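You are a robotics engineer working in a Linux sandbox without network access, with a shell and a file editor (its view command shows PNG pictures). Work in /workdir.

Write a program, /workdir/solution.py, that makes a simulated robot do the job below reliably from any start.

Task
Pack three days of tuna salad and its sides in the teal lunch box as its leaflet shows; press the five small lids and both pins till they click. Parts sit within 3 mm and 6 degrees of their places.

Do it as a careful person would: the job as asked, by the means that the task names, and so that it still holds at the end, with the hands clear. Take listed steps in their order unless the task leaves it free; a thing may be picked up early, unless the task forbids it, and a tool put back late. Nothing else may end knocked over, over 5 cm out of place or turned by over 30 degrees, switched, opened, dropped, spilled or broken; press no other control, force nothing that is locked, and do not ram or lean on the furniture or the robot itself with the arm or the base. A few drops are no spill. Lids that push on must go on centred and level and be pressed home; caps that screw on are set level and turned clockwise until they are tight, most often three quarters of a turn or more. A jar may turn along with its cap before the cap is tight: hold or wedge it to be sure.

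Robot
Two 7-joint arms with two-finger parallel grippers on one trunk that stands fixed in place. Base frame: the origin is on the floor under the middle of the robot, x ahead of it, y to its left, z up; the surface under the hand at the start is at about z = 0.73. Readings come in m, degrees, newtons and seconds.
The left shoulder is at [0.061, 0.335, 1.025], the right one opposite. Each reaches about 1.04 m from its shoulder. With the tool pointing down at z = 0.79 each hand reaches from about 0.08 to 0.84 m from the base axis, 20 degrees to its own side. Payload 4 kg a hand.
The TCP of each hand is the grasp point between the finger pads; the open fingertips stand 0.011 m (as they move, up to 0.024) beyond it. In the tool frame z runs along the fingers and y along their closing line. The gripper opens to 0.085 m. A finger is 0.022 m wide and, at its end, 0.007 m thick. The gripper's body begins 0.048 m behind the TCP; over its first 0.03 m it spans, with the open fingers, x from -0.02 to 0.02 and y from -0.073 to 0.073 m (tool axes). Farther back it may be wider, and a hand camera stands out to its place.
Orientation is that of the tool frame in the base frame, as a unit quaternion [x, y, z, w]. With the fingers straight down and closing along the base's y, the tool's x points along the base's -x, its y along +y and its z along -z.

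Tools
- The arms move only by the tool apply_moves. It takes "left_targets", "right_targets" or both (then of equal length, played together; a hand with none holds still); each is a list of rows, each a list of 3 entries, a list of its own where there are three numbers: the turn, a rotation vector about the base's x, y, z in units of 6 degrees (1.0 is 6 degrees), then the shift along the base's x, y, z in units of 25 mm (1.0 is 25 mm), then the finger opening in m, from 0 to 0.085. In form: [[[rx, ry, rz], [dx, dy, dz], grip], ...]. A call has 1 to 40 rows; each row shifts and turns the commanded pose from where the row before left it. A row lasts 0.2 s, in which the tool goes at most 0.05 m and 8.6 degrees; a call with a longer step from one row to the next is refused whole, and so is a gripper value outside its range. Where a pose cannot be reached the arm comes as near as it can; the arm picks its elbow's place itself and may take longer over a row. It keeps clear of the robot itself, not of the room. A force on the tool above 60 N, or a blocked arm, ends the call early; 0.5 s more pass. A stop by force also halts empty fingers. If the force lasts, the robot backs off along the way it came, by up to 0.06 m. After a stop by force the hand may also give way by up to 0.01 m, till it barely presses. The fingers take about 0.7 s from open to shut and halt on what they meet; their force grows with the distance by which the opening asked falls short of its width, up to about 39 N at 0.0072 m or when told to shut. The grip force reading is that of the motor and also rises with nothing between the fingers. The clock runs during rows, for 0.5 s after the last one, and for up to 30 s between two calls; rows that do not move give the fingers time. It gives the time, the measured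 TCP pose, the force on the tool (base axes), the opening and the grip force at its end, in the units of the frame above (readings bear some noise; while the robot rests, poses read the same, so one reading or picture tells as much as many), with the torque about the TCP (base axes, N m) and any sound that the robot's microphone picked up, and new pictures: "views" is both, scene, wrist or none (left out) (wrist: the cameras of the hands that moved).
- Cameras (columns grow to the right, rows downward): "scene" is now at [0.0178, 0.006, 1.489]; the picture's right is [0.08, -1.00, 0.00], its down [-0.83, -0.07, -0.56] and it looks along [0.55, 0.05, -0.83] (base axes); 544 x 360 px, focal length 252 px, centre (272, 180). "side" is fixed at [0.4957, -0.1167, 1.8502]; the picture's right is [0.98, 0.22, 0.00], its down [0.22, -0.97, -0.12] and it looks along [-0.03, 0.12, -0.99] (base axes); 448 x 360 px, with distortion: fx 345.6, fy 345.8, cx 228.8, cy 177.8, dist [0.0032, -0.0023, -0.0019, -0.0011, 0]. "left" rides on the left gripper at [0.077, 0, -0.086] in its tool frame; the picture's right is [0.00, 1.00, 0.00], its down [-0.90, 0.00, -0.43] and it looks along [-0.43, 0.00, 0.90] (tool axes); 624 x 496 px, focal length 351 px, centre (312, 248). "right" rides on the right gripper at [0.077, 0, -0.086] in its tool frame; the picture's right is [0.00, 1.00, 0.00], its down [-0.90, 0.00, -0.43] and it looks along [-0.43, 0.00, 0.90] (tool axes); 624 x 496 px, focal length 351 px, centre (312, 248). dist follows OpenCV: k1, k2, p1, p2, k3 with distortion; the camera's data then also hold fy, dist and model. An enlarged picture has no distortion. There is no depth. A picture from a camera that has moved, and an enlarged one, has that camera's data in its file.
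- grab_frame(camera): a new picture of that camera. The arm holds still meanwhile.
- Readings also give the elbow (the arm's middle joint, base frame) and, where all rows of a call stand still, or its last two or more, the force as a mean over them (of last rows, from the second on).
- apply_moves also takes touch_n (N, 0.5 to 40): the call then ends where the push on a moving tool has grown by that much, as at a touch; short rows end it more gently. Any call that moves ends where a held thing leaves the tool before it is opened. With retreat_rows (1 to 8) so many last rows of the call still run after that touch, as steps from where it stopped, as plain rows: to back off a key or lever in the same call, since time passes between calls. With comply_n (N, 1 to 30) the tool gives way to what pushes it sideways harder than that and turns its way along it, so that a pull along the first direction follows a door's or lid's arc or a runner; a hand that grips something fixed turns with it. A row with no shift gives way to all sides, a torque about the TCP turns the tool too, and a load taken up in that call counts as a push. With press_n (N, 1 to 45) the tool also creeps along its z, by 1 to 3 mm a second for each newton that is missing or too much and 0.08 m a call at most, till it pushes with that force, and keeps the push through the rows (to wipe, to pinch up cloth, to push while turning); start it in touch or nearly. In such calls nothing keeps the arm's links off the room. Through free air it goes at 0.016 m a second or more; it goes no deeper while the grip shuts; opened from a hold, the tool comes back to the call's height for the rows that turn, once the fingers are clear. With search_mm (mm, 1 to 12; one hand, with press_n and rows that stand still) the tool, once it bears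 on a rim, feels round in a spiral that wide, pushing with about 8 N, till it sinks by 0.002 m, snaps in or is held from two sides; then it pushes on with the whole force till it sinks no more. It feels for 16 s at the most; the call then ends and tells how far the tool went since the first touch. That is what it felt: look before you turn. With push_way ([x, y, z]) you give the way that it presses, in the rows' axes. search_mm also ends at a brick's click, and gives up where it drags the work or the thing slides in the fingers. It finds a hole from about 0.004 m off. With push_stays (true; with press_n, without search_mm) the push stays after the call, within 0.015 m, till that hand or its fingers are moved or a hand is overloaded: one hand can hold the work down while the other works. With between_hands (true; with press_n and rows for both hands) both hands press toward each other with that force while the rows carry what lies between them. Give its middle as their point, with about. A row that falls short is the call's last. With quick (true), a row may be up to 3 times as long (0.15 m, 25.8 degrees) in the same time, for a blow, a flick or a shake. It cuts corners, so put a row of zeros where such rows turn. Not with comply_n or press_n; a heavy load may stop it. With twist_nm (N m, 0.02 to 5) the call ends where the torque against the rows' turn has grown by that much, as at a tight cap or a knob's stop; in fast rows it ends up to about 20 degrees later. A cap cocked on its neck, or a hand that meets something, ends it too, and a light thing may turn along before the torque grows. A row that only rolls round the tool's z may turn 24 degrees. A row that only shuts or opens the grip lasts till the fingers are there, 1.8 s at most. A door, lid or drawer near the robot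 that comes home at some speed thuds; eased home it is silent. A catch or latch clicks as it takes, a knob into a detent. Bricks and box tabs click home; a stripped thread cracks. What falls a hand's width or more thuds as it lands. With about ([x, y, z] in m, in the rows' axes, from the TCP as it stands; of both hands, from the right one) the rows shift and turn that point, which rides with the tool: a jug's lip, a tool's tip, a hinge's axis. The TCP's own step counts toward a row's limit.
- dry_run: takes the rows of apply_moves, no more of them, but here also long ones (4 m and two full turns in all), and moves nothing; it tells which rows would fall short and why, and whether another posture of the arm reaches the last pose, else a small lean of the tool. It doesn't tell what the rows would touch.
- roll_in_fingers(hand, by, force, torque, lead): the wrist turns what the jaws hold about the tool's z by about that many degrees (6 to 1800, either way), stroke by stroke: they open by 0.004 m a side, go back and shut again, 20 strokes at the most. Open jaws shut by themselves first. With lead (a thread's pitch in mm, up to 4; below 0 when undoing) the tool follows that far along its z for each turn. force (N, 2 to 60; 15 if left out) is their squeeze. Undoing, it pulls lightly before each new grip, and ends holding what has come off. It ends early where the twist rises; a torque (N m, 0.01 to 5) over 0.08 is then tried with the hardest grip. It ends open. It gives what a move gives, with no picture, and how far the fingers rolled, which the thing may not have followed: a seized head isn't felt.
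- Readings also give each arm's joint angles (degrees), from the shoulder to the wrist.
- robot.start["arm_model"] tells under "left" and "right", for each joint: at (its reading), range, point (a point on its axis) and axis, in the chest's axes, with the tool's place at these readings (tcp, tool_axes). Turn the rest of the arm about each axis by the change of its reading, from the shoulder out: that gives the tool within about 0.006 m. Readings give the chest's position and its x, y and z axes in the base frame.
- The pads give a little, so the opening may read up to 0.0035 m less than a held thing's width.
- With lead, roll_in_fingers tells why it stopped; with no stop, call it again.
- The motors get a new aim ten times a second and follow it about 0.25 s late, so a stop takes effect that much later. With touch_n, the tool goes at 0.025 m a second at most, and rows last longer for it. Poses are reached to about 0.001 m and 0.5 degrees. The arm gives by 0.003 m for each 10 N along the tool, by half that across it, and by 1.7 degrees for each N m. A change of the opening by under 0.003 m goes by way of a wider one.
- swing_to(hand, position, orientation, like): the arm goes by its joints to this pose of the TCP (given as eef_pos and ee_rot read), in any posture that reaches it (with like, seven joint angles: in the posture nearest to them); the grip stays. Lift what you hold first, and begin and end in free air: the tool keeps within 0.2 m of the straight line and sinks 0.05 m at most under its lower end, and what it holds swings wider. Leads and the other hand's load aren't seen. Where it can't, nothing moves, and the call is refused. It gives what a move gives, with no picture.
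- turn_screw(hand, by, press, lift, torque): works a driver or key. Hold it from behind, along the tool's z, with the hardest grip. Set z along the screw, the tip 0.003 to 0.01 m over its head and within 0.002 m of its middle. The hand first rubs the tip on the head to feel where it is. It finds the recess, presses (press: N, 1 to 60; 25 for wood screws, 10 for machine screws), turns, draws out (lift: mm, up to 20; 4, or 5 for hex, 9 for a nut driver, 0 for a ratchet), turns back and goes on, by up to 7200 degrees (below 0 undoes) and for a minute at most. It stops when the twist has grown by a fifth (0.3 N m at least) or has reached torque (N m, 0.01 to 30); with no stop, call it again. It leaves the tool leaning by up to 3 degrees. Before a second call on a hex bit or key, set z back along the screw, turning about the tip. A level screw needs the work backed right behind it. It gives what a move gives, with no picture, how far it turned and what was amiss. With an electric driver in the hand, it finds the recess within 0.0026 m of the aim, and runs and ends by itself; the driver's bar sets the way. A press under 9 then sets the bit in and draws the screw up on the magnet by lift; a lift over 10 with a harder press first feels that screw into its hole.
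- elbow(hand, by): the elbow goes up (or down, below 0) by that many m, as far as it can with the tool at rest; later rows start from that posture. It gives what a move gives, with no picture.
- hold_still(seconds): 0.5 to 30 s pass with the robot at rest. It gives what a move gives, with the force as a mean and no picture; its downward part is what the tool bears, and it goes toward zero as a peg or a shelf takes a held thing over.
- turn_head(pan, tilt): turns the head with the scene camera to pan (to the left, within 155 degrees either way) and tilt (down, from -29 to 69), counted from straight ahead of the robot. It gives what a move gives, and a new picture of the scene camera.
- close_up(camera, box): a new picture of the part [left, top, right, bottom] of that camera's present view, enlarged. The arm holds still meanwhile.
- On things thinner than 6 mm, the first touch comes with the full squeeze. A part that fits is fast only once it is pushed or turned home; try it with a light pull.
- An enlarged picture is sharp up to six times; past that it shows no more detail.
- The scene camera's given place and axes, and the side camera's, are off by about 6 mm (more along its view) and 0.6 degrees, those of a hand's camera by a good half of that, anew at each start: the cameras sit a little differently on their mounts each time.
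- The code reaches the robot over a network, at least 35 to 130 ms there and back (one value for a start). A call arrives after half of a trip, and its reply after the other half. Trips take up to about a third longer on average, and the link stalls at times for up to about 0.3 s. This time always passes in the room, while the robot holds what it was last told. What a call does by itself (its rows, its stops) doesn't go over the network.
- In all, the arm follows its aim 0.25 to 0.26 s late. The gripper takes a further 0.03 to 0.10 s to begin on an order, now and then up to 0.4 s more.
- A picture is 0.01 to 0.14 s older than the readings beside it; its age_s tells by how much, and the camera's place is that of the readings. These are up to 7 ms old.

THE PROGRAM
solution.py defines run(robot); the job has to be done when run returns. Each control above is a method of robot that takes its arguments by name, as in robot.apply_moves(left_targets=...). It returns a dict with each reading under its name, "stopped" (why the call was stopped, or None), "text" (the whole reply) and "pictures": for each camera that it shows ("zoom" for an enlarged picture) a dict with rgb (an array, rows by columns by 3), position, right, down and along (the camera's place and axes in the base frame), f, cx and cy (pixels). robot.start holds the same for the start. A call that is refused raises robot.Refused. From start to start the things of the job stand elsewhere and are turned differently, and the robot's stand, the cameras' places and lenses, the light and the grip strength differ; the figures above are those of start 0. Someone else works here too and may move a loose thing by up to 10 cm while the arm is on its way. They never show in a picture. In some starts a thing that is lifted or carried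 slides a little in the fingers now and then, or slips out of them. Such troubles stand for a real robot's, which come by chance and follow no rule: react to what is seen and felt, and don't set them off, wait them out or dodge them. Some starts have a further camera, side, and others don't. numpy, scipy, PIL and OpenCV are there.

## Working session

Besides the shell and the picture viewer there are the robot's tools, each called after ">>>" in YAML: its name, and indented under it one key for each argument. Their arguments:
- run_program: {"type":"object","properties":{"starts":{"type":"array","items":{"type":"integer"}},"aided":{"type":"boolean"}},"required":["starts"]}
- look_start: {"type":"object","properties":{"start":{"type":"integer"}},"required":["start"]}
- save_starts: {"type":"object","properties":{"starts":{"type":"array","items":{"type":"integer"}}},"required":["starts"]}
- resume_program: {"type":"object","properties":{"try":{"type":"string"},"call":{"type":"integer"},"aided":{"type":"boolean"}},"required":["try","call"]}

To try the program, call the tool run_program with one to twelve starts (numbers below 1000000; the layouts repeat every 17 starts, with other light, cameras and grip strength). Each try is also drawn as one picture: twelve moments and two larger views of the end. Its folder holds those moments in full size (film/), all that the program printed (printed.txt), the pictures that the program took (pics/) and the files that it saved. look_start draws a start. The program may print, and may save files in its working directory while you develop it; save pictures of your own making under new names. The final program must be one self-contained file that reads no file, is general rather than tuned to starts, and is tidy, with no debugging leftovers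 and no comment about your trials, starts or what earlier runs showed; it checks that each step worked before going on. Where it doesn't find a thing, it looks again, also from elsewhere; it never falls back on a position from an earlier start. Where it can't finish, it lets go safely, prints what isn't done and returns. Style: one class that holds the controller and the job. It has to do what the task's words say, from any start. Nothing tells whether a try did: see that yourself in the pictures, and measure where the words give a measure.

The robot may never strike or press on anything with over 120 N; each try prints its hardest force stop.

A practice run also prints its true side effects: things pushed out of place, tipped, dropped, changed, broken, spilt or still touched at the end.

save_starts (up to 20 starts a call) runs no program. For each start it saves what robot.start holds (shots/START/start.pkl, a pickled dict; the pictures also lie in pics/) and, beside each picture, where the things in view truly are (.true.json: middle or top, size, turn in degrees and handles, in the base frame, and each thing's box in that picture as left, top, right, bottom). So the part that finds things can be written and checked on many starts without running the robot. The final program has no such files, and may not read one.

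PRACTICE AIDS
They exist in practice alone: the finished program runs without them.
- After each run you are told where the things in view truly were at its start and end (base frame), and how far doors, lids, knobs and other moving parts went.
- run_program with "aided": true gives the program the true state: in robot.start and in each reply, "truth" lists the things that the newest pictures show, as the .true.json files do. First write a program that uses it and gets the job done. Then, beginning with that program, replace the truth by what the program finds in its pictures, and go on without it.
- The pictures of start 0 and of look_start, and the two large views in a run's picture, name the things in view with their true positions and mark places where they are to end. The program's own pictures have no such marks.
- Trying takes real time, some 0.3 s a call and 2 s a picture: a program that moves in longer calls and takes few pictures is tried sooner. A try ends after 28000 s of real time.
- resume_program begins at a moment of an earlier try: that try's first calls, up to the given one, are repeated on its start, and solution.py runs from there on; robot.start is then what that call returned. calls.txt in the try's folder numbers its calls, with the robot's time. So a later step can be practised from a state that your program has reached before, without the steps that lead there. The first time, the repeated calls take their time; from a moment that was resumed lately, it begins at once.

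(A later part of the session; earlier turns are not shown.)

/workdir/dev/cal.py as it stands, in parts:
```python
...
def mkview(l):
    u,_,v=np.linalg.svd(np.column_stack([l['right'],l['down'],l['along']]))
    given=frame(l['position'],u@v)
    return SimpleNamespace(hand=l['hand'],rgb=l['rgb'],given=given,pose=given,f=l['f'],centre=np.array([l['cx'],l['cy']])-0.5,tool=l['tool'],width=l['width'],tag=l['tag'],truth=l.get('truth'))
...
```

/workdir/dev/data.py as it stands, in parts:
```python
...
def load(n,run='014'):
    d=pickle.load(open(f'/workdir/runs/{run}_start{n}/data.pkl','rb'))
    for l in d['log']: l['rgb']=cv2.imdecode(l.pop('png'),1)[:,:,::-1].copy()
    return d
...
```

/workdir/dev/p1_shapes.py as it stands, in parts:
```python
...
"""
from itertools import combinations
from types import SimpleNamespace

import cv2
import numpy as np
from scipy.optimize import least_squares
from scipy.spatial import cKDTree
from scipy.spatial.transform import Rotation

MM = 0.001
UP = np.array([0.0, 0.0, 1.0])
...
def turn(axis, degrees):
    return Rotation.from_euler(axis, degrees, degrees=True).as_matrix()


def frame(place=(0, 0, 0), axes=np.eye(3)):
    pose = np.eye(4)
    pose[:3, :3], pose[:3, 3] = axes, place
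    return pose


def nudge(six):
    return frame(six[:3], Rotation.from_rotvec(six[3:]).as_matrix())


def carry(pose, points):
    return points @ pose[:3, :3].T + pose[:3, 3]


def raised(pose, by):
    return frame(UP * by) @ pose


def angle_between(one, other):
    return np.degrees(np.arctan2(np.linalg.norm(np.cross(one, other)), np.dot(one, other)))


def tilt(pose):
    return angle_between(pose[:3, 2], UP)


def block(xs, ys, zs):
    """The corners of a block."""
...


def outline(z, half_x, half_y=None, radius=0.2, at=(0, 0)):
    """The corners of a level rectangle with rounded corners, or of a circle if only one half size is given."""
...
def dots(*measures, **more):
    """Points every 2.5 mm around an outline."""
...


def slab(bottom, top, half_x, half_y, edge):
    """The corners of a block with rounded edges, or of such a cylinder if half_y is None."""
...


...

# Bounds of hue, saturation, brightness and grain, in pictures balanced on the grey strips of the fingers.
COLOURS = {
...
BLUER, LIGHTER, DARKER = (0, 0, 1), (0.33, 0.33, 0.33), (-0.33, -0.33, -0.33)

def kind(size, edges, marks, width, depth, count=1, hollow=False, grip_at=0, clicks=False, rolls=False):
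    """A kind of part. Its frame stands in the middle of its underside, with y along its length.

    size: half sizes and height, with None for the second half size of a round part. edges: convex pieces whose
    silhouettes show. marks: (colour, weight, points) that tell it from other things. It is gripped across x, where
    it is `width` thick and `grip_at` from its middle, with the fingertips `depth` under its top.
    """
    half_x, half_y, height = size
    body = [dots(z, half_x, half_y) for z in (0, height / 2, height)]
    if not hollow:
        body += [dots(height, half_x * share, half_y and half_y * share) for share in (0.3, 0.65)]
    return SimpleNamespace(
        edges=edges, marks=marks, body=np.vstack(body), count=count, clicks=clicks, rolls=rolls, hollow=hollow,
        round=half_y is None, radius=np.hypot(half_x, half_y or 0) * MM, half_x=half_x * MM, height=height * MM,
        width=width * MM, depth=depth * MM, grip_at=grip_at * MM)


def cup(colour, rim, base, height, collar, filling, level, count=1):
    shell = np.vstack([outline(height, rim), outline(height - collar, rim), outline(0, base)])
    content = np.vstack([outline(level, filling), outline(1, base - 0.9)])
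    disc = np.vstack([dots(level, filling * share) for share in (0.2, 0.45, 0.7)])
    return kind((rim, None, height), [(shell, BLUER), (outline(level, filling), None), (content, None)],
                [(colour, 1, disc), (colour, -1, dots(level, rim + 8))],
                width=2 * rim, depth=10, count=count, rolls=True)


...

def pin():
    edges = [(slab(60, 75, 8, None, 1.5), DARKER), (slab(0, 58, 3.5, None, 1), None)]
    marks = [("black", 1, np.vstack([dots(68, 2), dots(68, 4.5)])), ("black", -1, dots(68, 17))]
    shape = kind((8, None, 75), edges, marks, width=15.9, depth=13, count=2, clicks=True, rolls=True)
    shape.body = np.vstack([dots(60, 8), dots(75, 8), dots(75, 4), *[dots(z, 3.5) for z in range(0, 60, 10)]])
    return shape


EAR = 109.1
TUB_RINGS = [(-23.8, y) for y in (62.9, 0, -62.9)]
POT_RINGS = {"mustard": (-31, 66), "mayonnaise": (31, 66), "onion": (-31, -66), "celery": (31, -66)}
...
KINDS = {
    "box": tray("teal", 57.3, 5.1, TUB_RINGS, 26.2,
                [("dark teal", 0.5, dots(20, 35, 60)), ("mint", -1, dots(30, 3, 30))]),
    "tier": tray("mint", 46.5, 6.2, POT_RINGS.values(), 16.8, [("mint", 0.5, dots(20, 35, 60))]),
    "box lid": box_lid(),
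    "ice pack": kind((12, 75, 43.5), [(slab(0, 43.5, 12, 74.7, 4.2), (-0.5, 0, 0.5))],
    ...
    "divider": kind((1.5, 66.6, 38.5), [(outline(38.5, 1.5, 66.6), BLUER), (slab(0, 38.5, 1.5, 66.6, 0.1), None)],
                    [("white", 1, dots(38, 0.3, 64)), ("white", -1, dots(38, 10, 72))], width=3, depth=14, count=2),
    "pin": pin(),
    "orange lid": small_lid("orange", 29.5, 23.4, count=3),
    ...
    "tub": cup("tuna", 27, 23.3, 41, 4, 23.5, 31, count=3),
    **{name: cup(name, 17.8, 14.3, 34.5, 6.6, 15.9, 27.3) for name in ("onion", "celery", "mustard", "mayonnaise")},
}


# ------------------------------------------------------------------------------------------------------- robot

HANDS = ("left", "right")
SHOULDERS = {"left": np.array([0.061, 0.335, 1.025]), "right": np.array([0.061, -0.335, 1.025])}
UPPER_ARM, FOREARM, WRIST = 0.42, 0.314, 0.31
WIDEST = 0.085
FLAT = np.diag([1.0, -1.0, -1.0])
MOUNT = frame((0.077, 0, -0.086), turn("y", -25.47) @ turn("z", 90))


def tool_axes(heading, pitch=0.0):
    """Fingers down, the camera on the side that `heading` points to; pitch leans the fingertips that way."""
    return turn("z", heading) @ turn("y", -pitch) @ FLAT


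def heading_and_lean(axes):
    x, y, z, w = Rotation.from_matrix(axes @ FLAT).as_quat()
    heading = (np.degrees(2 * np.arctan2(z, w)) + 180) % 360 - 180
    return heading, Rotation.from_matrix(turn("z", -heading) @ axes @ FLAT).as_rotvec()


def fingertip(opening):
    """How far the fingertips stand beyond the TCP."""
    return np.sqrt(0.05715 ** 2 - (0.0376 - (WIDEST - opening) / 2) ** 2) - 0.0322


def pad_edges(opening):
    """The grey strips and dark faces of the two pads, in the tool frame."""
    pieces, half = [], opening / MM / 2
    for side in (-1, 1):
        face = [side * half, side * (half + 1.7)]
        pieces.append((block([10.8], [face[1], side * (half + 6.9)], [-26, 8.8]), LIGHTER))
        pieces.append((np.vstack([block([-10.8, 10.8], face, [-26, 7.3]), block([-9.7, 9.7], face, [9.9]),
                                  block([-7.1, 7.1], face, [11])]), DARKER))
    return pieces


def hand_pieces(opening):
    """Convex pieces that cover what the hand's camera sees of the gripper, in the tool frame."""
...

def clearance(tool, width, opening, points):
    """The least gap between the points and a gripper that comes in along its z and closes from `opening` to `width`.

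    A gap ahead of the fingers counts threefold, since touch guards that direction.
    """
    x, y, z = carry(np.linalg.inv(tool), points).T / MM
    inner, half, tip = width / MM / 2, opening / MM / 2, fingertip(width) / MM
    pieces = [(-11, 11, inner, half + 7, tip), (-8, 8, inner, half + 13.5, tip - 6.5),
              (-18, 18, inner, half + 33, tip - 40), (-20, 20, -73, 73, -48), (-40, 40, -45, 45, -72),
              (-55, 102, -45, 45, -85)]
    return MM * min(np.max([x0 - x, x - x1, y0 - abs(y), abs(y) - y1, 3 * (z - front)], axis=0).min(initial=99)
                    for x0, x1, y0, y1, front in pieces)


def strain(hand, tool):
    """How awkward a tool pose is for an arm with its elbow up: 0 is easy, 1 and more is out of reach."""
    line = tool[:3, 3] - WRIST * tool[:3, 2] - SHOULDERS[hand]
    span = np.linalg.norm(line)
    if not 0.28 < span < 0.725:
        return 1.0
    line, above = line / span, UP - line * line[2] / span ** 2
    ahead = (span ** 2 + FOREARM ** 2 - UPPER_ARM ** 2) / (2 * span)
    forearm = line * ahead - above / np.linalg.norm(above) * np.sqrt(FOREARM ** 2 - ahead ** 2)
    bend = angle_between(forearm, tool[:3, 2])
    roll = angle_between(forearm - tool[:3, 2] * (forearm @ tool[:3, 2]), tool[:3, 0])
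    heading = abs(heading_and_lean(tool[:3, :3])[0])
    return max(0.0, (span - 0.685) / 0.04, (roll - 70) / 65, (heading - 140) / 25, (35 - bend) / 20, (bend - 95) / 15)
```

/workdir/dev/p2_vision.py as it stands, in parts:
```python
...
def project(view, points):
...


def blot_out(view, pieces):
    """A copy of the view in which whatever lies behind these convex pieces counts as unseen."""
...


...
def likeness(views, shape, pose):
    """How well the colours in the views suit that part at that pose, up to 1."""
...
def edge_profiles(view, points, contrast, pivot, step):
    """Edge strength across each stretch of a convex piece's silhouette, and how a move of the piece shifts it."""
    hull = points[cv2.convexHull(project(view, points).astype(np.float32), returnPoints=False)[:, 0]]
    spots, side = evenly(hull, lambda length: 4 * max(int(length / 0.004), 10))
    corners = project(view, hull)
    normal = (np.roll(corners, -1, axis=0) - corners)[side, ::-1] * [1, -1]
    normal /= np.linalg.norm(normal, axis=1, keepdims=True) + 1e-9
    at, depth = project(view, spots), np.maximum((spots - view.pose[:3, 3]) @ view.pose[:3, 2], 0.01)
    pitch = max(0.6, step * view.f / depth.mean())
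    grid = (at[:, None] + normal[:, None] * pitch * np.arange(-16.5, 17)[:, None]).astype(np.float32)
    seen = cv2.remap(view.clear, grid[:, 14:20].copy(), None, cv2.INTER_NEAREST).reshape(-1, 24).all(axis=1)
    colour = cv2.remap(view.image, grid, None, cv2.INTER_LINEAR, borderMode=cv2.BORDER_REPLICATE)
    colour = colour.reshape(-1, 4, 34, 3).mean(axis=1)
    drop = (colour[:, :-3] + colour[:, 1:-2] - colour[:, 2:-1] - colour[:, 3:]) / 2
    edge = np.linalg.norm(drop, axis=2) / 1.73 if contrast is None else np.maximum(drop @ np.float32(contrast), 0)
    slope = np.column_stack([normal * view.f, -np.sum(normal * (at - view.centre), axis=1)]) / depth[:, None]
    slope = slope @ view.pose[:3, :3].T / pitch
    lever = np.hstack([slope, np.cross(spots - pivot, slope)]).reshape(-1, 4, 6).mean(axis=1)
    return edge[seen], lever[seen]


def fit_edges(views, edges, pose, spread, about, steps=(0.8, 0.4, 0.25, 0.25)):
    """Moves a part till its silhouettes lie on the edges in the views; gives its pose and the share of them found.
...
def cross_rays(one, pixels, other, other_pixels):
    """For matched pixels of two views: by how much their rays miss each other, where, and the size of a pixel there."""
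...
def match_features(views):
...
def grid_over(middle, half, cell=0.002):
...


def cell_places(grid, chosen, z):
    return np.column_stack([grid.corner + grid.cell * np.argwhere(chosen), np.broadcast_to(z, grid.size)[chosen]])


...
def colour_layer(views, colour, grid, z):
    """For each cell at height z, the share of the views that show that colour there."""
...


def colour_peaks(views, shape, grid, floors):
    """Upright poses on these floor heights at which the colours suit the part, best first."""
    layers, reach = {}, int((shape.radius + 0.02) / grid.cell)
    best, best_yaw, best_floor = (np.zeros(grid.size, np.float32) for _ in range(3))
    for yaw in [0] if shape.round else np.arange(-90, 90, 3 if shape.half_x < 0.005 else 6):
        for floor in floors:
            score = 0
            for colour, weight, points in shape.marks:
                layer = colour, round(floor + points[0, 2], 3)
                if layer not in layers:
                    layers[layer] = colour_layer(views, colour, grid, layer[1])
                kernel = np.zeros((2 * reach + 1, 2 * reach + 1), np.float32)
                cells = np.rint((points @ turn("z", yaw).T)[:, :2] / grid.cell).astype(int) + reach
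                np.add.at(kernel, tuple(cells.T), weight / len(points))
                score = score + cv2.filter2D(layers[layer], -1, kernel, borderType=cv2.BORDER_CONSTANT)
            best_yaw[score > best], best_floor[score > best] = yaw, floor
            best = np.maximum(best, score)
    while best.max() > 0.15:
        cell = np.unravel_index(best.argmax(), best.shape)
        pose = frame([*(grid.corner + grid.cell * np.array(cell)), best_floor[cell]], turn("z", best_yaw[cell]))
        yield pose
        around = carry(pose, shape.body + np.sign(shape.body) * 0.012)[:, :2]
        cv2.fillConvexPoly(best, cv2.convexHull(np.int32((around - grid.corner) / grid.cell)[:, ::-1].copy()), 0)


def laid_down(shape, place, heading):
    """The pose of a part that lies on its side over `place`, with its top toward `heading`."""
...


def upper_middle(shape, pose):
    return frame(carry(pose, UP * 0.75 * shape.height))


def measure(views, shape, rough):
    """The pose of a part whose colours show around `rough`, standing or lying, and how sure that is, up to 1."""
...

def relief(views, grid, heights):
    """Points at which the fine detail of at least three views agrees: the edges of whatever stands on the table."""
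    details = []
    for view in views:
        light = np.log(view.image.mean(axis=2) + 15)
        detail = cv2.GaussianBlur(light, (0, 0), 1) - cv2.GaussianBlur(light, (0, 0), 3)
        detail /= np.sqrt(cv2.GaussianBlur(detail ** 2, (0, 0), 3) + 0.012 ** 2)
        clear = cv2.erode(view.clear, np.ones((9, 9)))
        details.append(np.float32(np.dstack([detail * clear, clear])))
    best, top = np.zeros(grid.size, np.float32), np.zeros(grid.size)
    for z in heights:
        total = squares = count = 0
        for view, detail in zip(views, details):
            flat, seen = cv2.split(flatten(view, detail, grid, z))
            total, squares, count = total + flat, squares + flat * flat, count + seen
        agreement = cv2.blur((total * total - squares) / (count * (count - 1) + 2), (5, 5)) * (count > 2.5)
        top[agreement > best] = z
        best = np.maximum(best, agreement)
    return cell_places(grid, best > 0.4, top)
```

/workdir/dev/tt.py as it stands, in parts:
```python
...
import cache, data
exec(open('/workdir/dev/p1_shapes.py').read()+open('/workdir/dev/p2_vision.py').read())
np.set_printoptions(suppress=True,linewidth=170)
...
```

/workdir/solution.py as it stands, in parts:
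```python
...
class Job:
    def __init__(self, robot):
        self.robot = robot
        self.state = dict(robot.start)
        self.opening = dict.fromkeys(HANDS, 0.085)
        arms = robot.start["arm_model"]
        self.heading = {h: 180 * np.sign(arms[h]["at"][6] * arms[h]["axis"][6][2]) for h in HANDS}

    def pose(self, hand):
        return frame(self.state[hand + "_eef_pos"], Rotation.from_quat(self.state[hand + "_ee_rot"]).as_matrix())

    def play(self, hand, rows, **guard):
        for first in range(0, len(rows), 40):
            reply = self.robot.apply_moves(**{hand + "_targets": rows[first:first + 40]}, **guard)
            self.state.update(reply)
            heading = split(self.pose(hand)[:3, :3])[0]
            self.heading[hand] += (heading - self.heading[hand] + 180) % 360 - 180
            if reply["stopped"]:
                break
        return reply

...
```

```bash
cd /workdir/dev; python3 - <<'E'
s=open('p1_shapes.py').read()
s=s.replace("from itertools import combinations\n","from itertools import combinations, islice\n")
s=s.replace("import numpy as np\nfrom scipy.optimize import least_squares\nfrom scipy.spatial import cKDTree\n","import numpy as np\nfrom numpy.linalg import inv, norm\nfrom scipy.optimize import least_squares\n")
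s=s.replace("np.linalg.norm(","norm(").replace("np.linalg.inv(","inv(")
s=s.replace('''def angle_between(''','''def apart(one, other):
    """The distance and the angle in degrees between two poses."""
    return norm(one[:3, 3] - other[:3, 3]), np.degrees(Rotation.from_matrix(one[:3, :3] @ other[:3, :3].T).magnitude())


def angle_between(''')
old=s[s.index("def kind("):s.index("def cup(")]
new='''def kind(size, edges, marks, width, depth, count=1, hollow=False, grip_at=0, clicks=False, rolls=False, stands=True):
    """A kind of part. Its frame stands in the middle of its underside, with y along its length.

    size: half sizes and height, with None for the second half size of a round part. edges: convex pieces whose
    silhouettes show. marks: (colour, weight, points) that tell it from other things. It is gripped across x, where
    it is `width` thick and `grip_at` from its middle, with the fingertips `depth` under its top.
    """
    half_x, half_y, height = size
    body = [dots(z, half_x, half_y) for z in (0, height / 2, height)]
    if not hollow:
        body += [dots(height, half_x * share, half_y and half_y * share) for share in (0.3, 0.65)]
    radius = np.hypot(half_x, half_y or 0) * MM
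    return SimpleNamespace(
        edges=edges, marks=marks, body=np.vstack(body), count=count, clicks=clicks, rolls=rolls, stands=stands,
        hollow=hollow, round=half_y is None, radius=radius, large=radius > 0.1, height=height * MM,
        width=width * MM, depth=depth * MM, grip_at=grip_at * MM)


'''
s=s.replace(old,new)
old=s[s.index("def pin("):s.index("EAR = ")]
new='''def pin():
    edges = [(slab(60, 75, 8, None, 1.5), DARKER), (outline(75, 6.6), LIGHTER), (slab(0, 58, 3.5, None, 1), None)]
    marks = [("black", 1, np.vstack([dots(68, 2), dots(68, 4.5)])), ("black", -1, dots(68, 17)),
             ("black", -0.5, dots(35, 7))]
    shape = kind((8, None, 75), edges, marks, width=15.9, depth=13, count=2, clicks=True, rolls=True, stands=False)
    shape.body = np.vstack([dots(60, 8), dots(75, 8), dots(75, 4), *[dots(z, 3.5) for z in range(0, 60, 10)]])
    return shape


'''
s=s.replace(old,new)
s=s.replace('''("white", -1, dots(38, 10, 72))], width=3, depth=14, count=2),''','''("white", -1, dots(38, 10, 72))],
                    width=3, depth=14, count=2, stands=False),''')
s=s.replace('''for name in ("onion", "celery", "mustard", "mayonnaise")},
}
''','''for name in ("onion", "celery", "mustard", "mayonnaise")},
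}


def step(name, on, place, entry, yaw=0):
    """A step of the leaflet: a part goes to this place on another; its last `entry` mm are a close fit."""
    return SimpleNamespace(name=name, on=on, seat=frame(np.multiply(place, MM), turn("z", yaw)), entry=entry * MM)


STEPS = [
    step("ice pack", "box", (38, 0, 5), 9),
    *[step("tub", "box", (*ring, 5), 6) for ring in TUB_RINGS],
    *[step("orange lid", "tub", (0, 0, 35), 7) for _ in TUB_RINGS],
    step("tier", "box", (0, 0, 52), 7),
    *[step(name, "tier", (*POT_RINGS[name], 6), 5) for name in ("mustard", "mayonnaise")],
    *[step("red lid", name, (0, 0, 28.5), 7) for name in ("mustard", "mayonnaise")],
    *[step(name, "tier", (*POT_RINGS[name], 6), 5) for name in ("onion", "celery")],
    *[step("divider", "tier", (0, y, 6), 41, yaw=90) for y in (33, -33)],
    step("crackers", "tier", (0, 0, 6), 5, yaw=90),
    step("box lid", "tier", (0, 0, 41), 7),
    *[step("pin", "box", (0, y, 46.5), 61) for y in (EAR, -EAR)],
]


def inside(thing, points, margin):
    """Which of the points lie in the block around a thing."""
    local = carry(inv(thing.pose), points)
    return np.all((local > thing.shape.body.min(axis=0) - margin) & (local < thing.shape.body.max(axis=0) + margin), -1)


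def solid(thing):
    return carry(thing.pose, thing.shape.body)


def upper_middle(shape, pose):
    return frame(carry(pose, UP * 0.75 * shape.height))


def levelled(shape, pose, floors):
    """The pose stood upright, and on one of the floors, as far as it is within the error of measuring."""
    if tilt(pose) > (np.degrees(0.002 / max(shape.radius, shape.height)) if shape.stands else 6):
        return pose
    axes = turn("z", np.degrees(np.arctan2(pose[1, 0], pose[0, 0])))
    pose = upper_middle(shape, pose) @ frame(-UP * 0.75 * shape.height, axes)
    drop = min((floor - pose[2, 3] for floor in floors), key=abs, default=0)
    return raised(pose, drop) if shape.stands and abs(drop) < 0.0025 else pose


def misfit(shape, pose, goal):
    """How far a part is from a goal: the distance of its middle, and its angle apart from its own symmetry."""
    distance = norm(carry(pose, UP * shape.height / 2) - carry(goal, UP * shape.height / 2))
    if shape.round:
        return distance, angle_between(pose[:3, 2], goal[:3, 2])
    return distance, min(apart(pose, goal @ frame(axes=turn("z", yaw)))[1] for yaw in (0, 180))
''')
old=s[s.index("def clearance("):s.index("def strain(")]
new='''def hand_blocks(width, opening):
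    """The gripper as it closes from `opening` to `width`: from x, to x, from y, to y (mirrored) and front z, in mm."""
    inner, half, tip = width / MM / 2, opening / MM / 2, fingertip(width) / MM
    return [(-11, 11, inner, half + 7, tip), (-8, 8, inner, half + 13.5, tip - 6.5),
            (-18, 18, inner, half + 33, tip - 40), (-20, 20, -73, 73, -48), (-40, 40, -45, 45, -72),
            (-55, 102, -45, 45, -85)]


def clearance(tool, blocks, points):
    """The least gap between the points and a gripper that comes in along its z.

    A gap ahead of the fingers counts threefold, since touch guards that direction.
    """
    x, y, z = carry(inv(tool), points).T / MM
    return MM * min(np.max([x0 - x, x - x1, y0 - abs(y), abs(y) - y1, 3 * (z - front)], axis=0).min(initial=99)
                    for x0, x1, y0, y1, front in blocks)


def passing_height(here, there, riding, points):
    """The height at which the tool, with these points riding on it, gets over the points on its way."""
    way = (there - here)[:2, 3]
    share = np.clip((points[:, :2] - here[:2, 3]) @ way / (way @ way + 1e-9), 0, 1)
    aside = norm(points[:, :2] - here[:2, 3] - share[:, None] * way, axis=1)
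    return 0.015 + max(points[aside < np.hypot(x, y) + 0.012, 2].max(initial=0) - z
                       for pose in (here, there) for x, y, z in riding @ pose[:3, :3].T)


def grips_on(shape, lying):
    """The tool's poses in a part's frame; a lying part also takes slanted grips that can stand it up."""
    grips = []
    for pitch in (0, 10, 20, 45, 60, -33, -45, 84, -84) if lying else (0, 10, 20):
        axes = tool_axes(90, pitch)
        spare = shape.clicks * 0.0055 * np.sin(np.radians(min(abs(pitch), 84 - abs(pitch))))
        for x in {shape.grip_at, -shape.grip_at}:
            middle = np.array([x, 0, shape.height - shape.depth / 2])
            grips.append(frame(middle - axes[:, 2] * (fingertip(shape.width) - shape.depth / 2 + spare), axes))
    return grips


'''
s=s.replace(old,new)
s=s.replace('''MOUNT = frame((0.077, 0, -0.086), turn("y", -25.47) @ turn("z", 90))
''','''MOUNT = frame((0.077, 0, -0.086), turn("y", -25.47) @ turn("z", 90))
FLOORS = (0.730, 0.742)
# Places, headings and pitches from which the right hand surveys its half of the table; the left hand mirrors them.
SURVEY = [(0.55, -0.45, -90, 0), (0.35, -0.35, -90, 15), (0.65, -0.30, 0, 15), (0.65, -0.05, 0, 15),
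          (0.50, -0.30, 45, 0), (0.50, -0.25, 45, 30), (0.35, -0.10, 90, 15), (0.55, -0.05, 90, 30)]
MIDLINE, SURVEY_HEIGHT = 0.075, 1.02
''')
open('p1_shapes.py','w').write(s)

s=open('p2_vision.py').read()
s=s.replace("np.linalg.norm(","norm(").replace("np.linalg.inv(","inv(")
s=s.replace("3 if shape.half_x < 0.005 else 6","3 if shape.width < 0.005 else 6")
old=s[s.index("def upper_middle("):s.index("def relief(")]
new='''def measure(views, shape, rough, floors):
    """The pose of a part whose colours show around `rough`, standing or lying, and how sure that is, up to 1."""
    middle = upper_middle(shape, rough)
    views = [view for view in views if np.all(abs(project(view, middle[:3, 3]) - view.centre) < 1.1 * view.f)]
    guesses = [raised(rough, floor - rough[2, 3]) @ frame(axes=turn("z", yaw))
               for floor in floors if abs(floor - rough[2, 3]) < 0.015 for yaw in (0, 180)[:1 + shape.hollow]]
    spread = (4, 4, 4, 10, 10, 0) if shape.round else (4, 4, 4, 2, 2, 3)
    fits = [fit_edges(views, shape.edges, pose, spread, upper_middle(shape, pose)) for pose in guesses]
    if shape.rolls and max(sure for _, sure in fits) < 0.7:
        lying = [laid_down(shape, rough[:3, 3], heading) for heading in range(0, 360, 30)]
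        lying = [fit_edges(views, shape.edges, pose, (5, 5, 4, 3, 3, 12), middle, (0.8, 0.5)) for pose in lying]
        pose = max(lying, key=lambda fit: fit[1])[0]
        fits.append(fit_edges(views, shape.edges, pose, (2, 2, 2, 3, 3, 4), middle, (0.4, 0.25, 0.25)))
    return max(fits, key=lambda fit: fit[1])


def calibrate(views):
    """For each hand, how its camera truly sits on the mount and the gains that balance its colours.

    Matched features must lie on rays that meet, and the finger pads must show where the gripper has them.
    """
    matches, pads, gains = match_features(views), {}, {}

    def errors(guess, scale):
        mounts = dict(zip(HANDS, map(nudge, guess.reshape(2, 6))))
        for view in views:
            view.pose = view.tool @ MOUNT @ mounts[view.hand]
        misses = np.concatenate([miss / pixel for miss, _, pixel in (cross_rays(*match) for match in matches)])
        return np.concatenate([2 * scale * np.sign(misses) * np.sqrt(np.log1p((misses / scale) ** 2)),
                               guess * np.tile(np.repeat([250, 150], 3), 2),
                               *[carry(MOUNT @ mounts[hand], place) / 0.0001 for hand, place in pads.items()]])

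    guess = least_squares(errors, np.zeros(12), x_scale=1e-3, args=[1.5]).x
    for hand, mount in zip(HANDS, guess.reshape(2, 6)):
        own = [view for view in views if view.hand == hand]
        mean = SimpleNamespace(image=np.float32(np.mean([view.rgb for view in own], axis=0)), f=own[0].f,
                               centre=own[0].centre, clear=np.ones_like(own[0].clear), pose=MOUNT @ nudge(mount))
        pose = fit_edges([mean], pad_edges(own[0].opening), np.eye(4), (3, 3, 4, 0.2, 0.2, 0.2), np.eye(4),
                         (0.6, 0.31, 0.15, 0.15))[0]
        pads[hand] = (inv(mean.pose) @ pose)[:3, 3]
        columns, rows = np.rint(project(mean, carry(pose, block([10.8], [-47, 47], range(-20, 1, 5))))).astype(int).T
        gains[hand] = np.float32(128 / mean.image[rows, columns].mean(axis=0))
    guess = least_squares(errors, guess, x_scale=1e-3, args=[0.4]).x
    return dict(zip(HANDS, map(nudge, guess.reshape(2, 6)))), gains


'''
s=s.replace(old,new)
s=s.replace('''def cell_places(''','''def paint(mask, grid, points, value):
    """Fills the cells under the convex hull of the points."""
    cells = np.int32((points[:, :2] - grid.corner) / grid.cell)[:, ::-1].copy()
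    cv2.fillConvexPoly(mask, cv2.convexHull(cells), value)


def cell_places(''')
s=s.replace('''        around = carry(pose, shape.body + np.sign(shape.body) * 0.012)[:, :2]
        cv2.fillConvexPoly(best, cv2.convexHull(np.int32((around - grid.corner) / grid.cell)[:, ::-1].copy()), 0)
''','''        paint(best, grid, carry(pose, shape.body + np.sign(shape.body) * 0.012), 0)
''')
open('p2_vision.py','w').write(s)
E
cat > p3_job.py <<'E'


# --------------------------------------------------------------------------------------------------------- job

TOUCH, PUSH = 4, 16
TRIES = 8
# Sideways offsets in mm at which a part feels for its seat, one after the other.
FEELS = [(0, 0), (0, 0), (1.2, 0), (-1.2, 0), (0, 1.2), (0, -1.2), (2, 2), (-2, -2), (2, -2), (-2, 2)]


class LunchPacker:
    """Works with one arm at a time while the other is parked. A RuntimeError stands for a setback."""

    def __init__(self, robot):
        self.robot, self.state, self.hand = robot, dict(robot.start), HANDS[0]
        arms = robot.start["arm_model"]
        self.heading = {hand: 180 * np.sign(arms[hand]["at"][6] * arms[hand]["axis"][6][2]) for hand in HANDS}
        self.opening, self.load = dict.fromkeys(HANDS, WIDEST), dict.fromkeys(HANDS)
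        self.drifts = {hand: [] for hand in HANDS}
        self.mounts, self.gains = dict.fromkeys(HANDS, np.eye(4)), dict.fromkeys(HANDS, np.float32(1))
        self.things = [SimpleNamespace(name=name, shape=shape, pose=None, known=False, clicked=False, covered=False)
                       for name, shape in KINDS.items() for _ in range(shape.count)]
        self.stack, self.floors, self.shunned = self.things[:1], FLOORS, []
        self.grid = grid_over((0.56, 0.12), (0.36, 0.66))
        self.board, self.clutter = None, np.zeros((0, 3))

    # ---- moving

    def tool(self):
        axes = Rotation.from_quat(self.state[self.hand + "_ee_rot"]).as_matrix()
        return frame(self.state[self.hand + "_eef_pos"], axes)

    def width(self):
        return self.state[self.hand + "_width"]

    def play(self, rows, **guard):
        """Runs rows of turn and shift; tells whether a touch ended them."""
        hand, thing = self.hand, self.load[self.hand]
        for first in range(0, len(rows), 40):
            targets = [[*row, self.opening[hand]] for row in rows[first:first + 40]]
            reply = self.robot.apply_moves(**{hand + "_targets": targets}, **guard)
            self.state.update(reply)
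            if reply["stopped"]:
                break
        self.heading[hand] += (heading_and_lean(self.tool()[:3, :3])[0] - self.heading[hand] + 180) % 360 - 180
        if thing:
            thing.pose = self.tool() @ thing.hold
            thing.clicked |= any(sound in str(reply.get("heard")) for sound in ("snap", "click"))
            if self.width() < thing.shape.width - (0.004 if thing.shape.width > 0.01 else 0.0017):
                self.load[hand], thing.known = None, False
                raise RuntimeError(f"the {thing.name} slipped out of the fingers")
        if reply["stopped"] and not guard:
            raise RuntimeError(reply["stopped"])
        return bool(reply["stopped"])

    def move(self, *goals, pace=0.045, still=0, **guard):
        """Goes from the measured pose through the goals in straight lines, turning the way the wrist allows."""
        here, heading, rows, pause = self.tool(), self.heading[self.hand], [], [[0, 0, 0], [0, 0, 0]]
        for goal in goals:
            lean, (goal_heading, goal_lean) = heading_and_lean(here[:3, :3])[1], heading_and_lean(goal[:3, :3])
            swing = np.hypot(goal_heading - heading, np.degrees(norm(goal_lean - lean)))
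            shift, axes = (goal - here)[:3, 3], here[:3, :3]
            count = int(max(norm(shift) / pace, swing / 8)) + 1
            for share in np.arange(1, count + 1) / count:
                after = (turn("z", heading + share * (goal_heading - heading))
                         @ Rotation.from_rotvec(lean + share * (goal_lean - lean)).as_matrix() @ FLAT)
                twist, axes = Rotation.from_matrix(after @ axes.T).as_rotvec(degrees=True), after
                rows.append([(twist / 6).tolist(), (shift / count / 0.025).tolist()])
            rows.append(pause)
            here, heading = goal, goal_heading
        self.heading[self.hand] = heading
        return self.play(rows[:-1] + [pause] * still, **guard)

    def travel(self, goal):
        """Goes up as far as the things on the way need, across, and down to the goal."""
        here, thing = self.tool(), self.load[self.hand]
        blocks = hand_blocks(self.width(), max(self.width(), self.opening[self.hand]))
        riding = [block([x0, x1], [-y, y], [front]) for x0, x1, _, y, front in blocks]
        riding += [carry(thing.hold, thing.shape.body[::7])] if thing else []
        level = passing_height(here, goal, np.vstack(riding), np.vstack([self.bodies(thing), self.clutter]))
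        level = max(min(level, SURVEY_HEIGHT), here[2, 3], goal[2, 3])
        corners = [raised(pose, level - pose[2, 3]) for pose in (here, goal) if level > pose[2, 3] + 0.003]
        self.move(*corners, goal, still=2)

    def settle(self, goal):
        """Creeps to the goal, guarded by touch, till the readings agree with it; tells whether the way was free."""
        for _ in range(4):
            if self.move(goal, touch_n=TOUCH):
                return False
            distance, angle = apart(self.tool(), goal)
            if distance < 0.0007 and angle < 0.3:
                break
        return distance < 0.002 and angle < 1.5

    def grip(self, opening):
        self.opening[self.hand] = opening
        self.play([[[0, 0, 0], [0, 0, 0]]] * 2)

    def park(self):
        side = np.sign(SHOULDERS[self.hand][1])
        self.travel(frame((0.35, side * 0.55, 1.0), tool_axes(side * 30)))

    def use(self, hand):
        if hand != self.hand:
            self.park()
            self.hand = hand

    # ---- looking

    def look(self):
        picture = self.robot.grab_frame(camera=self.hand)["pictures"][self.hand]
        axes = Rotation.from_matrix(np.column_stack([picture[axis] for axis in ("right", "down", "along")]))
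        felt = self.tool() @ MOUNT
        self.drifts[self.hand].append(np.r_[felt[:3, 3] - picture["position"],
                                            (Rotation.from_matrix(felt[:3, :3]) * axes.inv()).as_rotvec()])
        return self.develop(SimpleNamespace(
            hand=self.hand, rgb=np.ascontiguousarray(picture["rgb"], np.uint8), f=picture["f"], opening=self.width(),
            centre=np.array([picture["cx"], picture["cy"]]) - 0.5, place=np.array(picture["position"]), axes=axes))

    def develop(self, view):
        """Places a picture by the calibration and the arm's readings, balances it and masks the gripper."""
        drift = np.mean(self.drifts[view.hand][-8:], axis=0)
        view.tool = frame(view.place + drift[:3], (Rotation.from_rotvec(drift[3:]) * view.axes).as_matrix()) @ inv(MOUNT)
        view.pose, view.image = view.tool @ MOUNT @ self.mounts[view.hand], view.rgb * self.gains[view.hand]
        view.clear, view.maps = np.ones(view.rgb.shape[:2], np.uint8), {}
        return blot_out(view, [carry(view.tool, piece) for piece in hand_pieces(view.opening)])

    def survey(self, hands, shift=(0, 0)):
        views = []
        for hand in hands:
            self.use(hand)
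            self.opening[hand], own = WIDEST, []
            for x, y, heading, pitch in SURVEY:
                if hand == "left":
                    y, heading = 2 * MIDLINE - y, -heading
                self.travel(frame((x + shift[0], y + shift[1], SURVEY_HEIGHT), tool_axes(heading, pitch)))
                own.append(self.look())
            views += [self.develop(view) for view in own]
        return views

    def identify(self, views):
        """Finds in these views the things whose places aren't known."""
        floors = {*self.floors, *(round(thing.pose[2, 3], 2) for thing in self.stack[1:])}
        for name, shape in KINDS.items():
            wanted = [thing for thing in self.things if thing.name == name and not thing.known]
            found = []
            for rough in islice(colour_peaks(views, shape, self.grid, floors), shape.count + 4 if wanted else 0):
                if sum(worth > 1.45 for worth, _ in found) < len(wanted) and self.is_vacant(shape, rough):
                    pose, sure = measure(views, shape, rough, floors)
                    like = likeness(views, shape, pose)
                    found += [(sure + like, pose)] if sure > 0.42 and like > 0.25 else []
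            for _, pose in sorted(found, key=lambda fit: -fit[0]):
                if wanted and self.is_vacant(shape, pose):
                    self.record(wanted.pop(), pose)

    def is_vacant(self, shape, pose):
        middle = carry(pose, UP * shape.height / 2)
        return not any(inside(thing, middle, 0.002) for thing in self.things if thing.known and not thing.shape.hollow)

    def record(self, thing, pose):
        """Notes where a thing is; whatever is packed goes along with the lunch box."""
        pose = levelled(thing.shape, pose, self.floors)
        if thing is self.top() and thing.pose is not None:
            shift = pose @ inv(thing.pose)
            for packed in self.stack:
                packed.pose = shift @ packed.pose
        thing.pose, thing.known = pose, True

    def top(self):
        """The uppermost of box, tier and box lid that is packed."""
        return [thing for thing in self.stack if thing.shape.large][-1]

    def map_table(self):
        """Calibrates the cameras, finds the parts, and maps the board and whatever else stands around."""
        views = self.survey(HANDS)
        self.mounts, self.gains = calibrate(views)
        views = [self.develop(view) for view in views]
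        self.identify(views)
        self.find_lost()
        table, board = self.floors
        self.board = cv2.morphologyEx(np.uint8(colour_layer(views, "wood", self.grid, board) > 0.4),
                                      cv2.MORPH_OPEN, np.ones((5, 5)))
        points = relief(views, self.grid, np.r_[table - 0.003:0.85:0.003, 0.85:1.0:0.006])
        points = points[points[:, 2] > board + 0.005]
        for thing in self.things:
            points = points[~inside(thing, points, 0.01)]
            around = carry(thing.pose, thing.shape.body + np.sign(thing.shape.body) * 0.006)
            paint(self.board, self.grid, around, int(thing.shape.stands and abs(thing.pose[2, 3] - board) < 0.001))
        self.clutter = points

    def find_lost(self):
        """Looks for things whose places aren't known: first with the nearer hand, then from elsewhere with both."""
        free = [hand for hand in HANDS if not self.load[hand]]
        for shift in ((0, 0), (0.04, 0.06), (-0.06, -0.06), None):
            lost = [thing for thing in self.things if not thing.known]
            if not lost:
                return
            if shift is None:
                raise LookupError("can't find the " + ", the ".join(thing.name for thing in lost))
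            near = {HANDS[int(thing.pose[1, 3] < MIDLINE)] for thing in lost if thing.pose is not None}
            self.identify(self.survey([hand for hand in free if hand in near and not any(shift)] or free, shift))

    def refit(self, thing, views):
        """Measures a thing where it is believed to be; gives how far off that was, or None if it isn't there."""
        others = [other for other in self.things if other is not thing and other.known and (
            any(other is load for load in self.load.values())
            or thing.shape.hollow and not other.shape.large and inside(thing, other.pose[:3, 3], 0))]
        views = [blot_out(view, map(solid, others)) for view in views]
        spread = (3, 3, 0.5, 0.3, 0.3, 1.5) if thing.shape.large else (3, 3, 1, 1.5, 1.5, 2 * (not thing.shape.round))
        pose, sure = fit_edges(views, thing.shape.edges, thing.pose, spread, upper_middle(thing.shape, thing.pose))
        if sure < 0.4:
            return None
        off = misfit(thing.shape, pose, thing.pose)[0]
        self.record(thing, pose)
        return off

    def confirm(self, thing, views):
        """Makes sure that a thing is at rest where it is believed to be."""
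        for _ in range(3):
            off = self.refit(thing, views)
            if off is not None and off < 0.0025:
                return
            if off is None:
                break
            views = [self.look()]
        thing.known = False
        raise RuntimeError(f"the {thing.name} isn't where it was")

    def inspect(self, thing):
        """Confirms a large thing from two sides."""
        self.use("left")
        self.opening[self.hand], views = WIDEST, []
        for side in (1, -1):
            place = thing.pose[:3, 3] + (-0.04, 0.03 * side, thing.shape.height + 0.09)
            self.travel(frame(place, tool_axes(50 * side, 10)))
            views.append(self.look())
        self.confirm(thing, views)

    def check_hold(self, thing, view):
        """Measures how a thing sits in the fingers; gives how far and by what angle it has slid."""
        before = view.tool @ thing.hold
        pose, sure = fit_edges([view], thing.shape.edges, before, (2, 0.3, 2, 1, 3, 0.5), view.tool)
        if sure < 0.55:
            guesses = [view.tool @ frame((0, 0, z), turn("y", pitch)) @ thing.hold
                       for z in (0, 0.006) for pitch in (-24, -12, 0, 12, 24)]
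            fits = [fit_edges([view], thing.shape.edges, guess, (4, 0.5, 4, 2, 6, 1), view.tool) for guess in guesses]
            pose = max((pose, sure + 0.08), *fits, key=lambda fit: fit[1])[0]
        thing.hold = inv(view.tool) @ pose
        thing.pose = self.tool() @ thing.hold
        return misfit(thing.shape, pose, before)

    # ---- planning

    def bodies(self, but):
        return np.vstack([np.zeros((0, 3)), *(solid(thing) for thing in self.things if thing.known and thing is not but)])

    def holds(self, thing, pose, grips):
        """For each hand and grip, the price of holding the thing at this pose, and its best turn about its own axis."""
        shape, floor = thing.shape, carry(pose, thing.shape.body)[:, 2].min()
        around = grid_over(pose[:3, 3], 0.16, 0.008)
        hard = np.vstack([self.bodies(thing), cell_places(around, np.ones(around.size, bool), floor)])
        soft = np.vstack([self.clutter, cell_places(self.grid, self.board > 0, self.floors[1])[::3]])
        hard, soft = (points[(norm(points[:, :2] - pose[:2, 3], axis=1) < 0.15 + shape.grip_at)
                             & (points[:, 2] >= floor + spare)] for points, spare in ((hard, 0), (soft, 0.003)))
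        blocks = hand_blocks(shape.width, shape.width + 0.006)
        prices, poses = np.full((len(HANDS), len(grips)), np.inf), {}
        for yaw in range(0, 360, 9 if shape.round else 180):
            turned = pose @ frame(axes=turn("z", yaw))
            for index, grip in enumerate(grips):
                tool = turned @ grip
                lean = 180 - tilt(tool)
                if lean > 63 or abs(tool[2, 1]) > 0.5:
                    continue
                gap, soft_gap = clearance(tool, blocks, hard), clearance(tool, blocks, soft)
                price = (lean / 60 + abs(tool[2, 1]) + 3 * max(0, 1 - gap / 0.006) ** 2 + 10 * (gap < 0)
                         + min(3, max(0, 1 - soft_gap / 0.006) ** 2))
                for row, hand in enumerate(HANDS):
                    effort = max(strain(hand, tool), strain(hand, raised(tool, 0.06)))
                    failures = sum(other == hand and np.all(np.less(apart(tool, failed), (0.02, 20)))
                                   for other, failed in self.shunned)
                    total = price + 0.3 * effort + 3 * effort ** 4 + 30 * (effort >= 1) + failures
                    if total < prices[row, index]:
                        prices[row, index], poses[row, index] = total, turned
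        return SimpleNamespace(prices=prices, poses=poses)

    def free_places(self, thing):
        """Roomy places on the board, in reach of both arms, where the thing can be set down in between."""
        free = self.board.copy()
        for other in self.things:
            if other is not thing:
                paint(free, self.grid, solid(other), 0)
        free[tuple(np.int32((self.clutter[:, :2] - self.grid.corner) / self.grid.cell).T)] = 0
        room = cv2.distanceTransform(free, cv2.DIST_L2, 5) * self.grid.cell - thing.shape.radius
        places, room = cell_places(self.grid, room > 0.006, self.floors[1]), room[room > 0.006]
        far = np.max([norm((places - shoulder)[:, :2], axis=1) for shoulder in SHOULDERS.values()], axis=0)
        chosen = []
        for place in places[np.argsort(np.maximum(far - 0.66, 0) / 3 - np.minimum(room, 0.03) + 0.01 * far)]:
            if len(chosen) < 4 and all(norm(place - other) > 0.05 for other in chosen):
                chosen.append(place)
        return chosen

    def plan(self, thing, goal):
        """The first leg of the cheapest way to the goal: straight there, or by way of a free place for a new grip."""
        shape, holder = thing.shape, next((hand for hand in HANDS if self.load[hand]), None)
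        lying = shape.rolls and tilt(thing.pose) > 45
        grips = grips_on(shape, lying) + ([inv(thing.hold)] if holder else [])
        start, end = self.holds(thing, thing.pose, grips), self.holds(thing, goal, grips)
        if holder:
            start.prices[:] = np.inf
            start.prices[HANDS.index(holder), -1] = 0
        ends = [(0, end)]

        def cheapest(node):
            return min(((rest + np.min(node.prices + other.prices), other) for rest, other in ends), key=lambda way: way[0])

        for legs in (1, 2):
            if cheapest(start)[0] <= start.prices.min() + end.prices.min() + legs:
                break
            places = self.free_places(thing)
            if legs == 1:
                rests = [frame(place, turn("z", yaw)) for place in places if shape.stands
                         for yaw in ((0,) if shape.round else (0, 90))]
            else:
                rests = [laid_down(shape, place, yaw) for place in places[:2] if lying for yaw in range(0, 360, 45)]
            nodes = [self.holds(thing, rest, grips) for rest in rests]
            ends += [(1 + cheapest(node)[0], node) for node in nodes]
        price, node = cheapest(start)
        if not np.isfinite(price):
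            raise LookupError(f"there is no way to grip the {thing.name}")
        choice = np.unravel_index(np.argmin(start.prices + node.prices), node.prices.shape)
        return SimpleNamespace(hand=HANDS[choice[0]], grip=grips[choice[1]], start=start.poses.get(choice),
                               end=node.poses[choice], final=node is end)

    # ---- handling

    def fail(self, tool, why):
        """Gives up a try; later plans avoid this pose of the tool."""
        self.shunned.append((self.hand, tool))
        raise RuntimeError(why)

    def back_off(self, thing):
        self.move(self.tool() @ frame((0, 0, -thing.shape.depth - 0.025)), still=2)

    def pick(self, thing, grip):
        shape = thing.shape
        self.opening[self.hand] = shape.width + 0.009
        self.travel(thing.pose @ grip @ frame((0, 0, -shape.depth - 0.025)))
        self.confirm(thing, [self.look()])
        tool = thing.pose @ grip
        if self.settle(tool @ frame((0, 0, -shape.depth - 0.003))) and not self.move(tool, touch_n=TOUCH):
            self.grip(0.0)
            if abs(self.width() - shape.width) < (0.003 if shape.width > 0.01 else 0.0015):
                x, _, z = (inv(tool) @ self.tool())[:3, 3]
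                thing.hold, thing.home, thing.clicked = frame((-x, 0, -z)) @ inv(grip), thing.pose, False
                self.load[self.hand] = thing
                return
            self.grip(shape.width + 0.009)
        self.back_off(thing)
        self.fail(tool, f"the fingers didn't get hold of the {thing.name}")

    def release(self, thing):
        self.load[self.hand] = None
        self.grip(thing.shape.width + 0.006)
        self.back_off(thing)

    def hover(self, thing, goal, rise):
        """Carries the thing to above the goal and measures how it sits in the fingers there."""
        tool = goal @ inv(thing.hold)
        self.travel(raised(tool, rise))
        if apart(self.tool(), raised(tool, rise))[0] > 0.02:
            self.fail(tool, f"the {self.hand} arm falls short with the {thing.name}")
        view = self.look()
        if np.any(np.greater(self.check_hold(thing, view), (0.008, 10))):
            raise RuntimeError(f"the {thing.name} has slid in the fingers")
        return view

    def set_down(self, thing, goal):
        """Puts the thing on the board, to be gripped anew."""
        self.hover(thing, goal, 0.025)
        tool = goal @ inv(thing.hold)
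        if self.settle(raised(tool, 0.006)):
            self.move(raised(tool, -0.005), pace=0.002, touch_n=TOUCH)
        if abs(thing.pose[2, 3] - goal[2, 3]) > 0.006:
            self.fail(tool, f"the {thing.name} didn't come to rest on the board")
        self.release(thing)
        self.confirm(thing, [self.look()])

    def lower(self, thing, goal, entry):
        """Lowers the thing into its seat and presses it home; tells whether it got there."""
        tool = goal @ inv(thing.hold)
        if self.settle(raised(tool, entry + 0.004)):
            self.move(raised(tool, 0.008), touch_n=TOUCH) if entry > 0.01 else None
            self.move(raised(tool, -0.004), pace=0.002, touch_n=TOUCH)
        left = thing.pose[2, 3] - goal[2, 3]
        if left < entry - 0.003 and (not thing.clicked if thing.shape.clicks else left > 0.0015):
            self.move(raised(tool, -0.008), pace=0.002, touch_n=PUSH)
            left = thing.pose[2, 3] - goal[2, 3]
        return thing.clicked if thing.shape.clicks else abs(left) < 0.003

    def seat(self, thing, goal, base, entry):
        """Puts the thing into its place on the base, which is measured once more from above it."""
        top, place = self.top(), inv(base.pose) @ goal
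        rise = max(entry, solid(top)[:, 2].max() - goal[2, 3] if top.shape.hollow else 0) + 0.018
        view = self.hover(thing, goal, rise)
        for x, y in FEELS:
            if not thing.shape.large:
                self.confirm(top, [view])
            if base.shape.round:
                self.refit(base, [view])
            goal = frame((x * MM, y * MM, 0)) @ base.pose @ place
            if self.lower(thing, goal, entry):
                self.release(thing)
                return self.inspect(thing) if thing.shape.large else self.confirm(thing, [self.look()])
            self.move(raised(self.tool(), goal[2, 3] + rise - thing.pose[2, 3]), pace=0.01, still=2)
            view = self.look()
            self.check_hold(thing, view)
        self.fail(goal @ inv(thing.hold), f"the {thing.name} doesn't go into its place")

    def pack(self, step):
        """Does one step of the leaflet, and tries again after a setback."""
        loose = [thing for thing in self.things if thing.name == step.name and not any(thing is other for other in self.stack)]
        thing = max(loose, key=lambda thing: thing.pose[1, 3])
        base = next(thing for thing in self.stack if thing.name == step.on and not thing.covered)
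        for _ in range(TRIES):
            try:
                self.find_lost()
                in_hand = any(self.load.values())
                distance, angle = misfit(thing.shape, thing.pose, base.pose @ step.seat)
                if not in_hand and (thing.clicked if thing.shape.clicks else distance < 0.0027 and angle < 4):
                    self.stack.append(thing)
                    base.covered = base.shape.round
                    return
                if thing.shape.large and not in_hand:
                    self.inspect(self.top())
                leg = self.plan(thing, base.pose @ step.seat)
                self.use(leg.hand)
                if not in_hand:
                    thing.pose = leg.start
                    self.pick(thing, leg.grip)
                if leg.final:
                    self.seat(thing, leg.end, base, step.entry)
                else:
                    self.set_down(thing, leg.end)
            except (RuntimeError, self.robot.Refused) as setback:
                print(f"Trying again: {setback}.")
        raise LookupError(f"the {step.name} couldn't be put in its place")

    def finish(self):
        """Puts back what is still held and takes the hands clear."""
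        for hand in HANDS:
            thing = self.load[hand]
            if thing:
                self.use(hand)
                tool = thing.home @ inv(thing.hold)
                self.travel(raised(tool, 0.04))
                self.move(raised(tool, -0.005), touch_n=TOUCH)
                self.release(thing)
        self.park()

    def run(self):
        done = 0
        try:
            self.map_table()
            for step in STEPS:
                self.pack(step)
                done += 1
            print("The lunch box is packed and pinned shut.")
        except (LookupError, RuntimeError, self.robot.Refused) as trouble:
            print(f"Stopped: {trouble}. Not done: {', '.join(step.name for step in STEPS[done:])}.")
        try:
            self.finish()
        except (RuntimeError, self.robot.Refused) as trouble:
            print(f"The hands aren't clear: {trouble}.")


def run(robot):
    LunchPacker(robot).run()
E
cat > mk.sh <<'E'
#!/bin/bash
# mk.sh [debug files...]  -> /workdir/solution.py
cd /workdir/dev; cat p1_shapes.py p2_vision.py p3_job.py "$@" > ../solution.py; python3 -m pyflakes ../solution.py 2>/dev/null; python3 -c "import ast;ast.parse(open('/workdir/solution.py').read())"
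E
chmod +x mk.sh; ./mk.sh; wc ../solution.py
```

```text
 1108  7063 58034 ../solution.py
```

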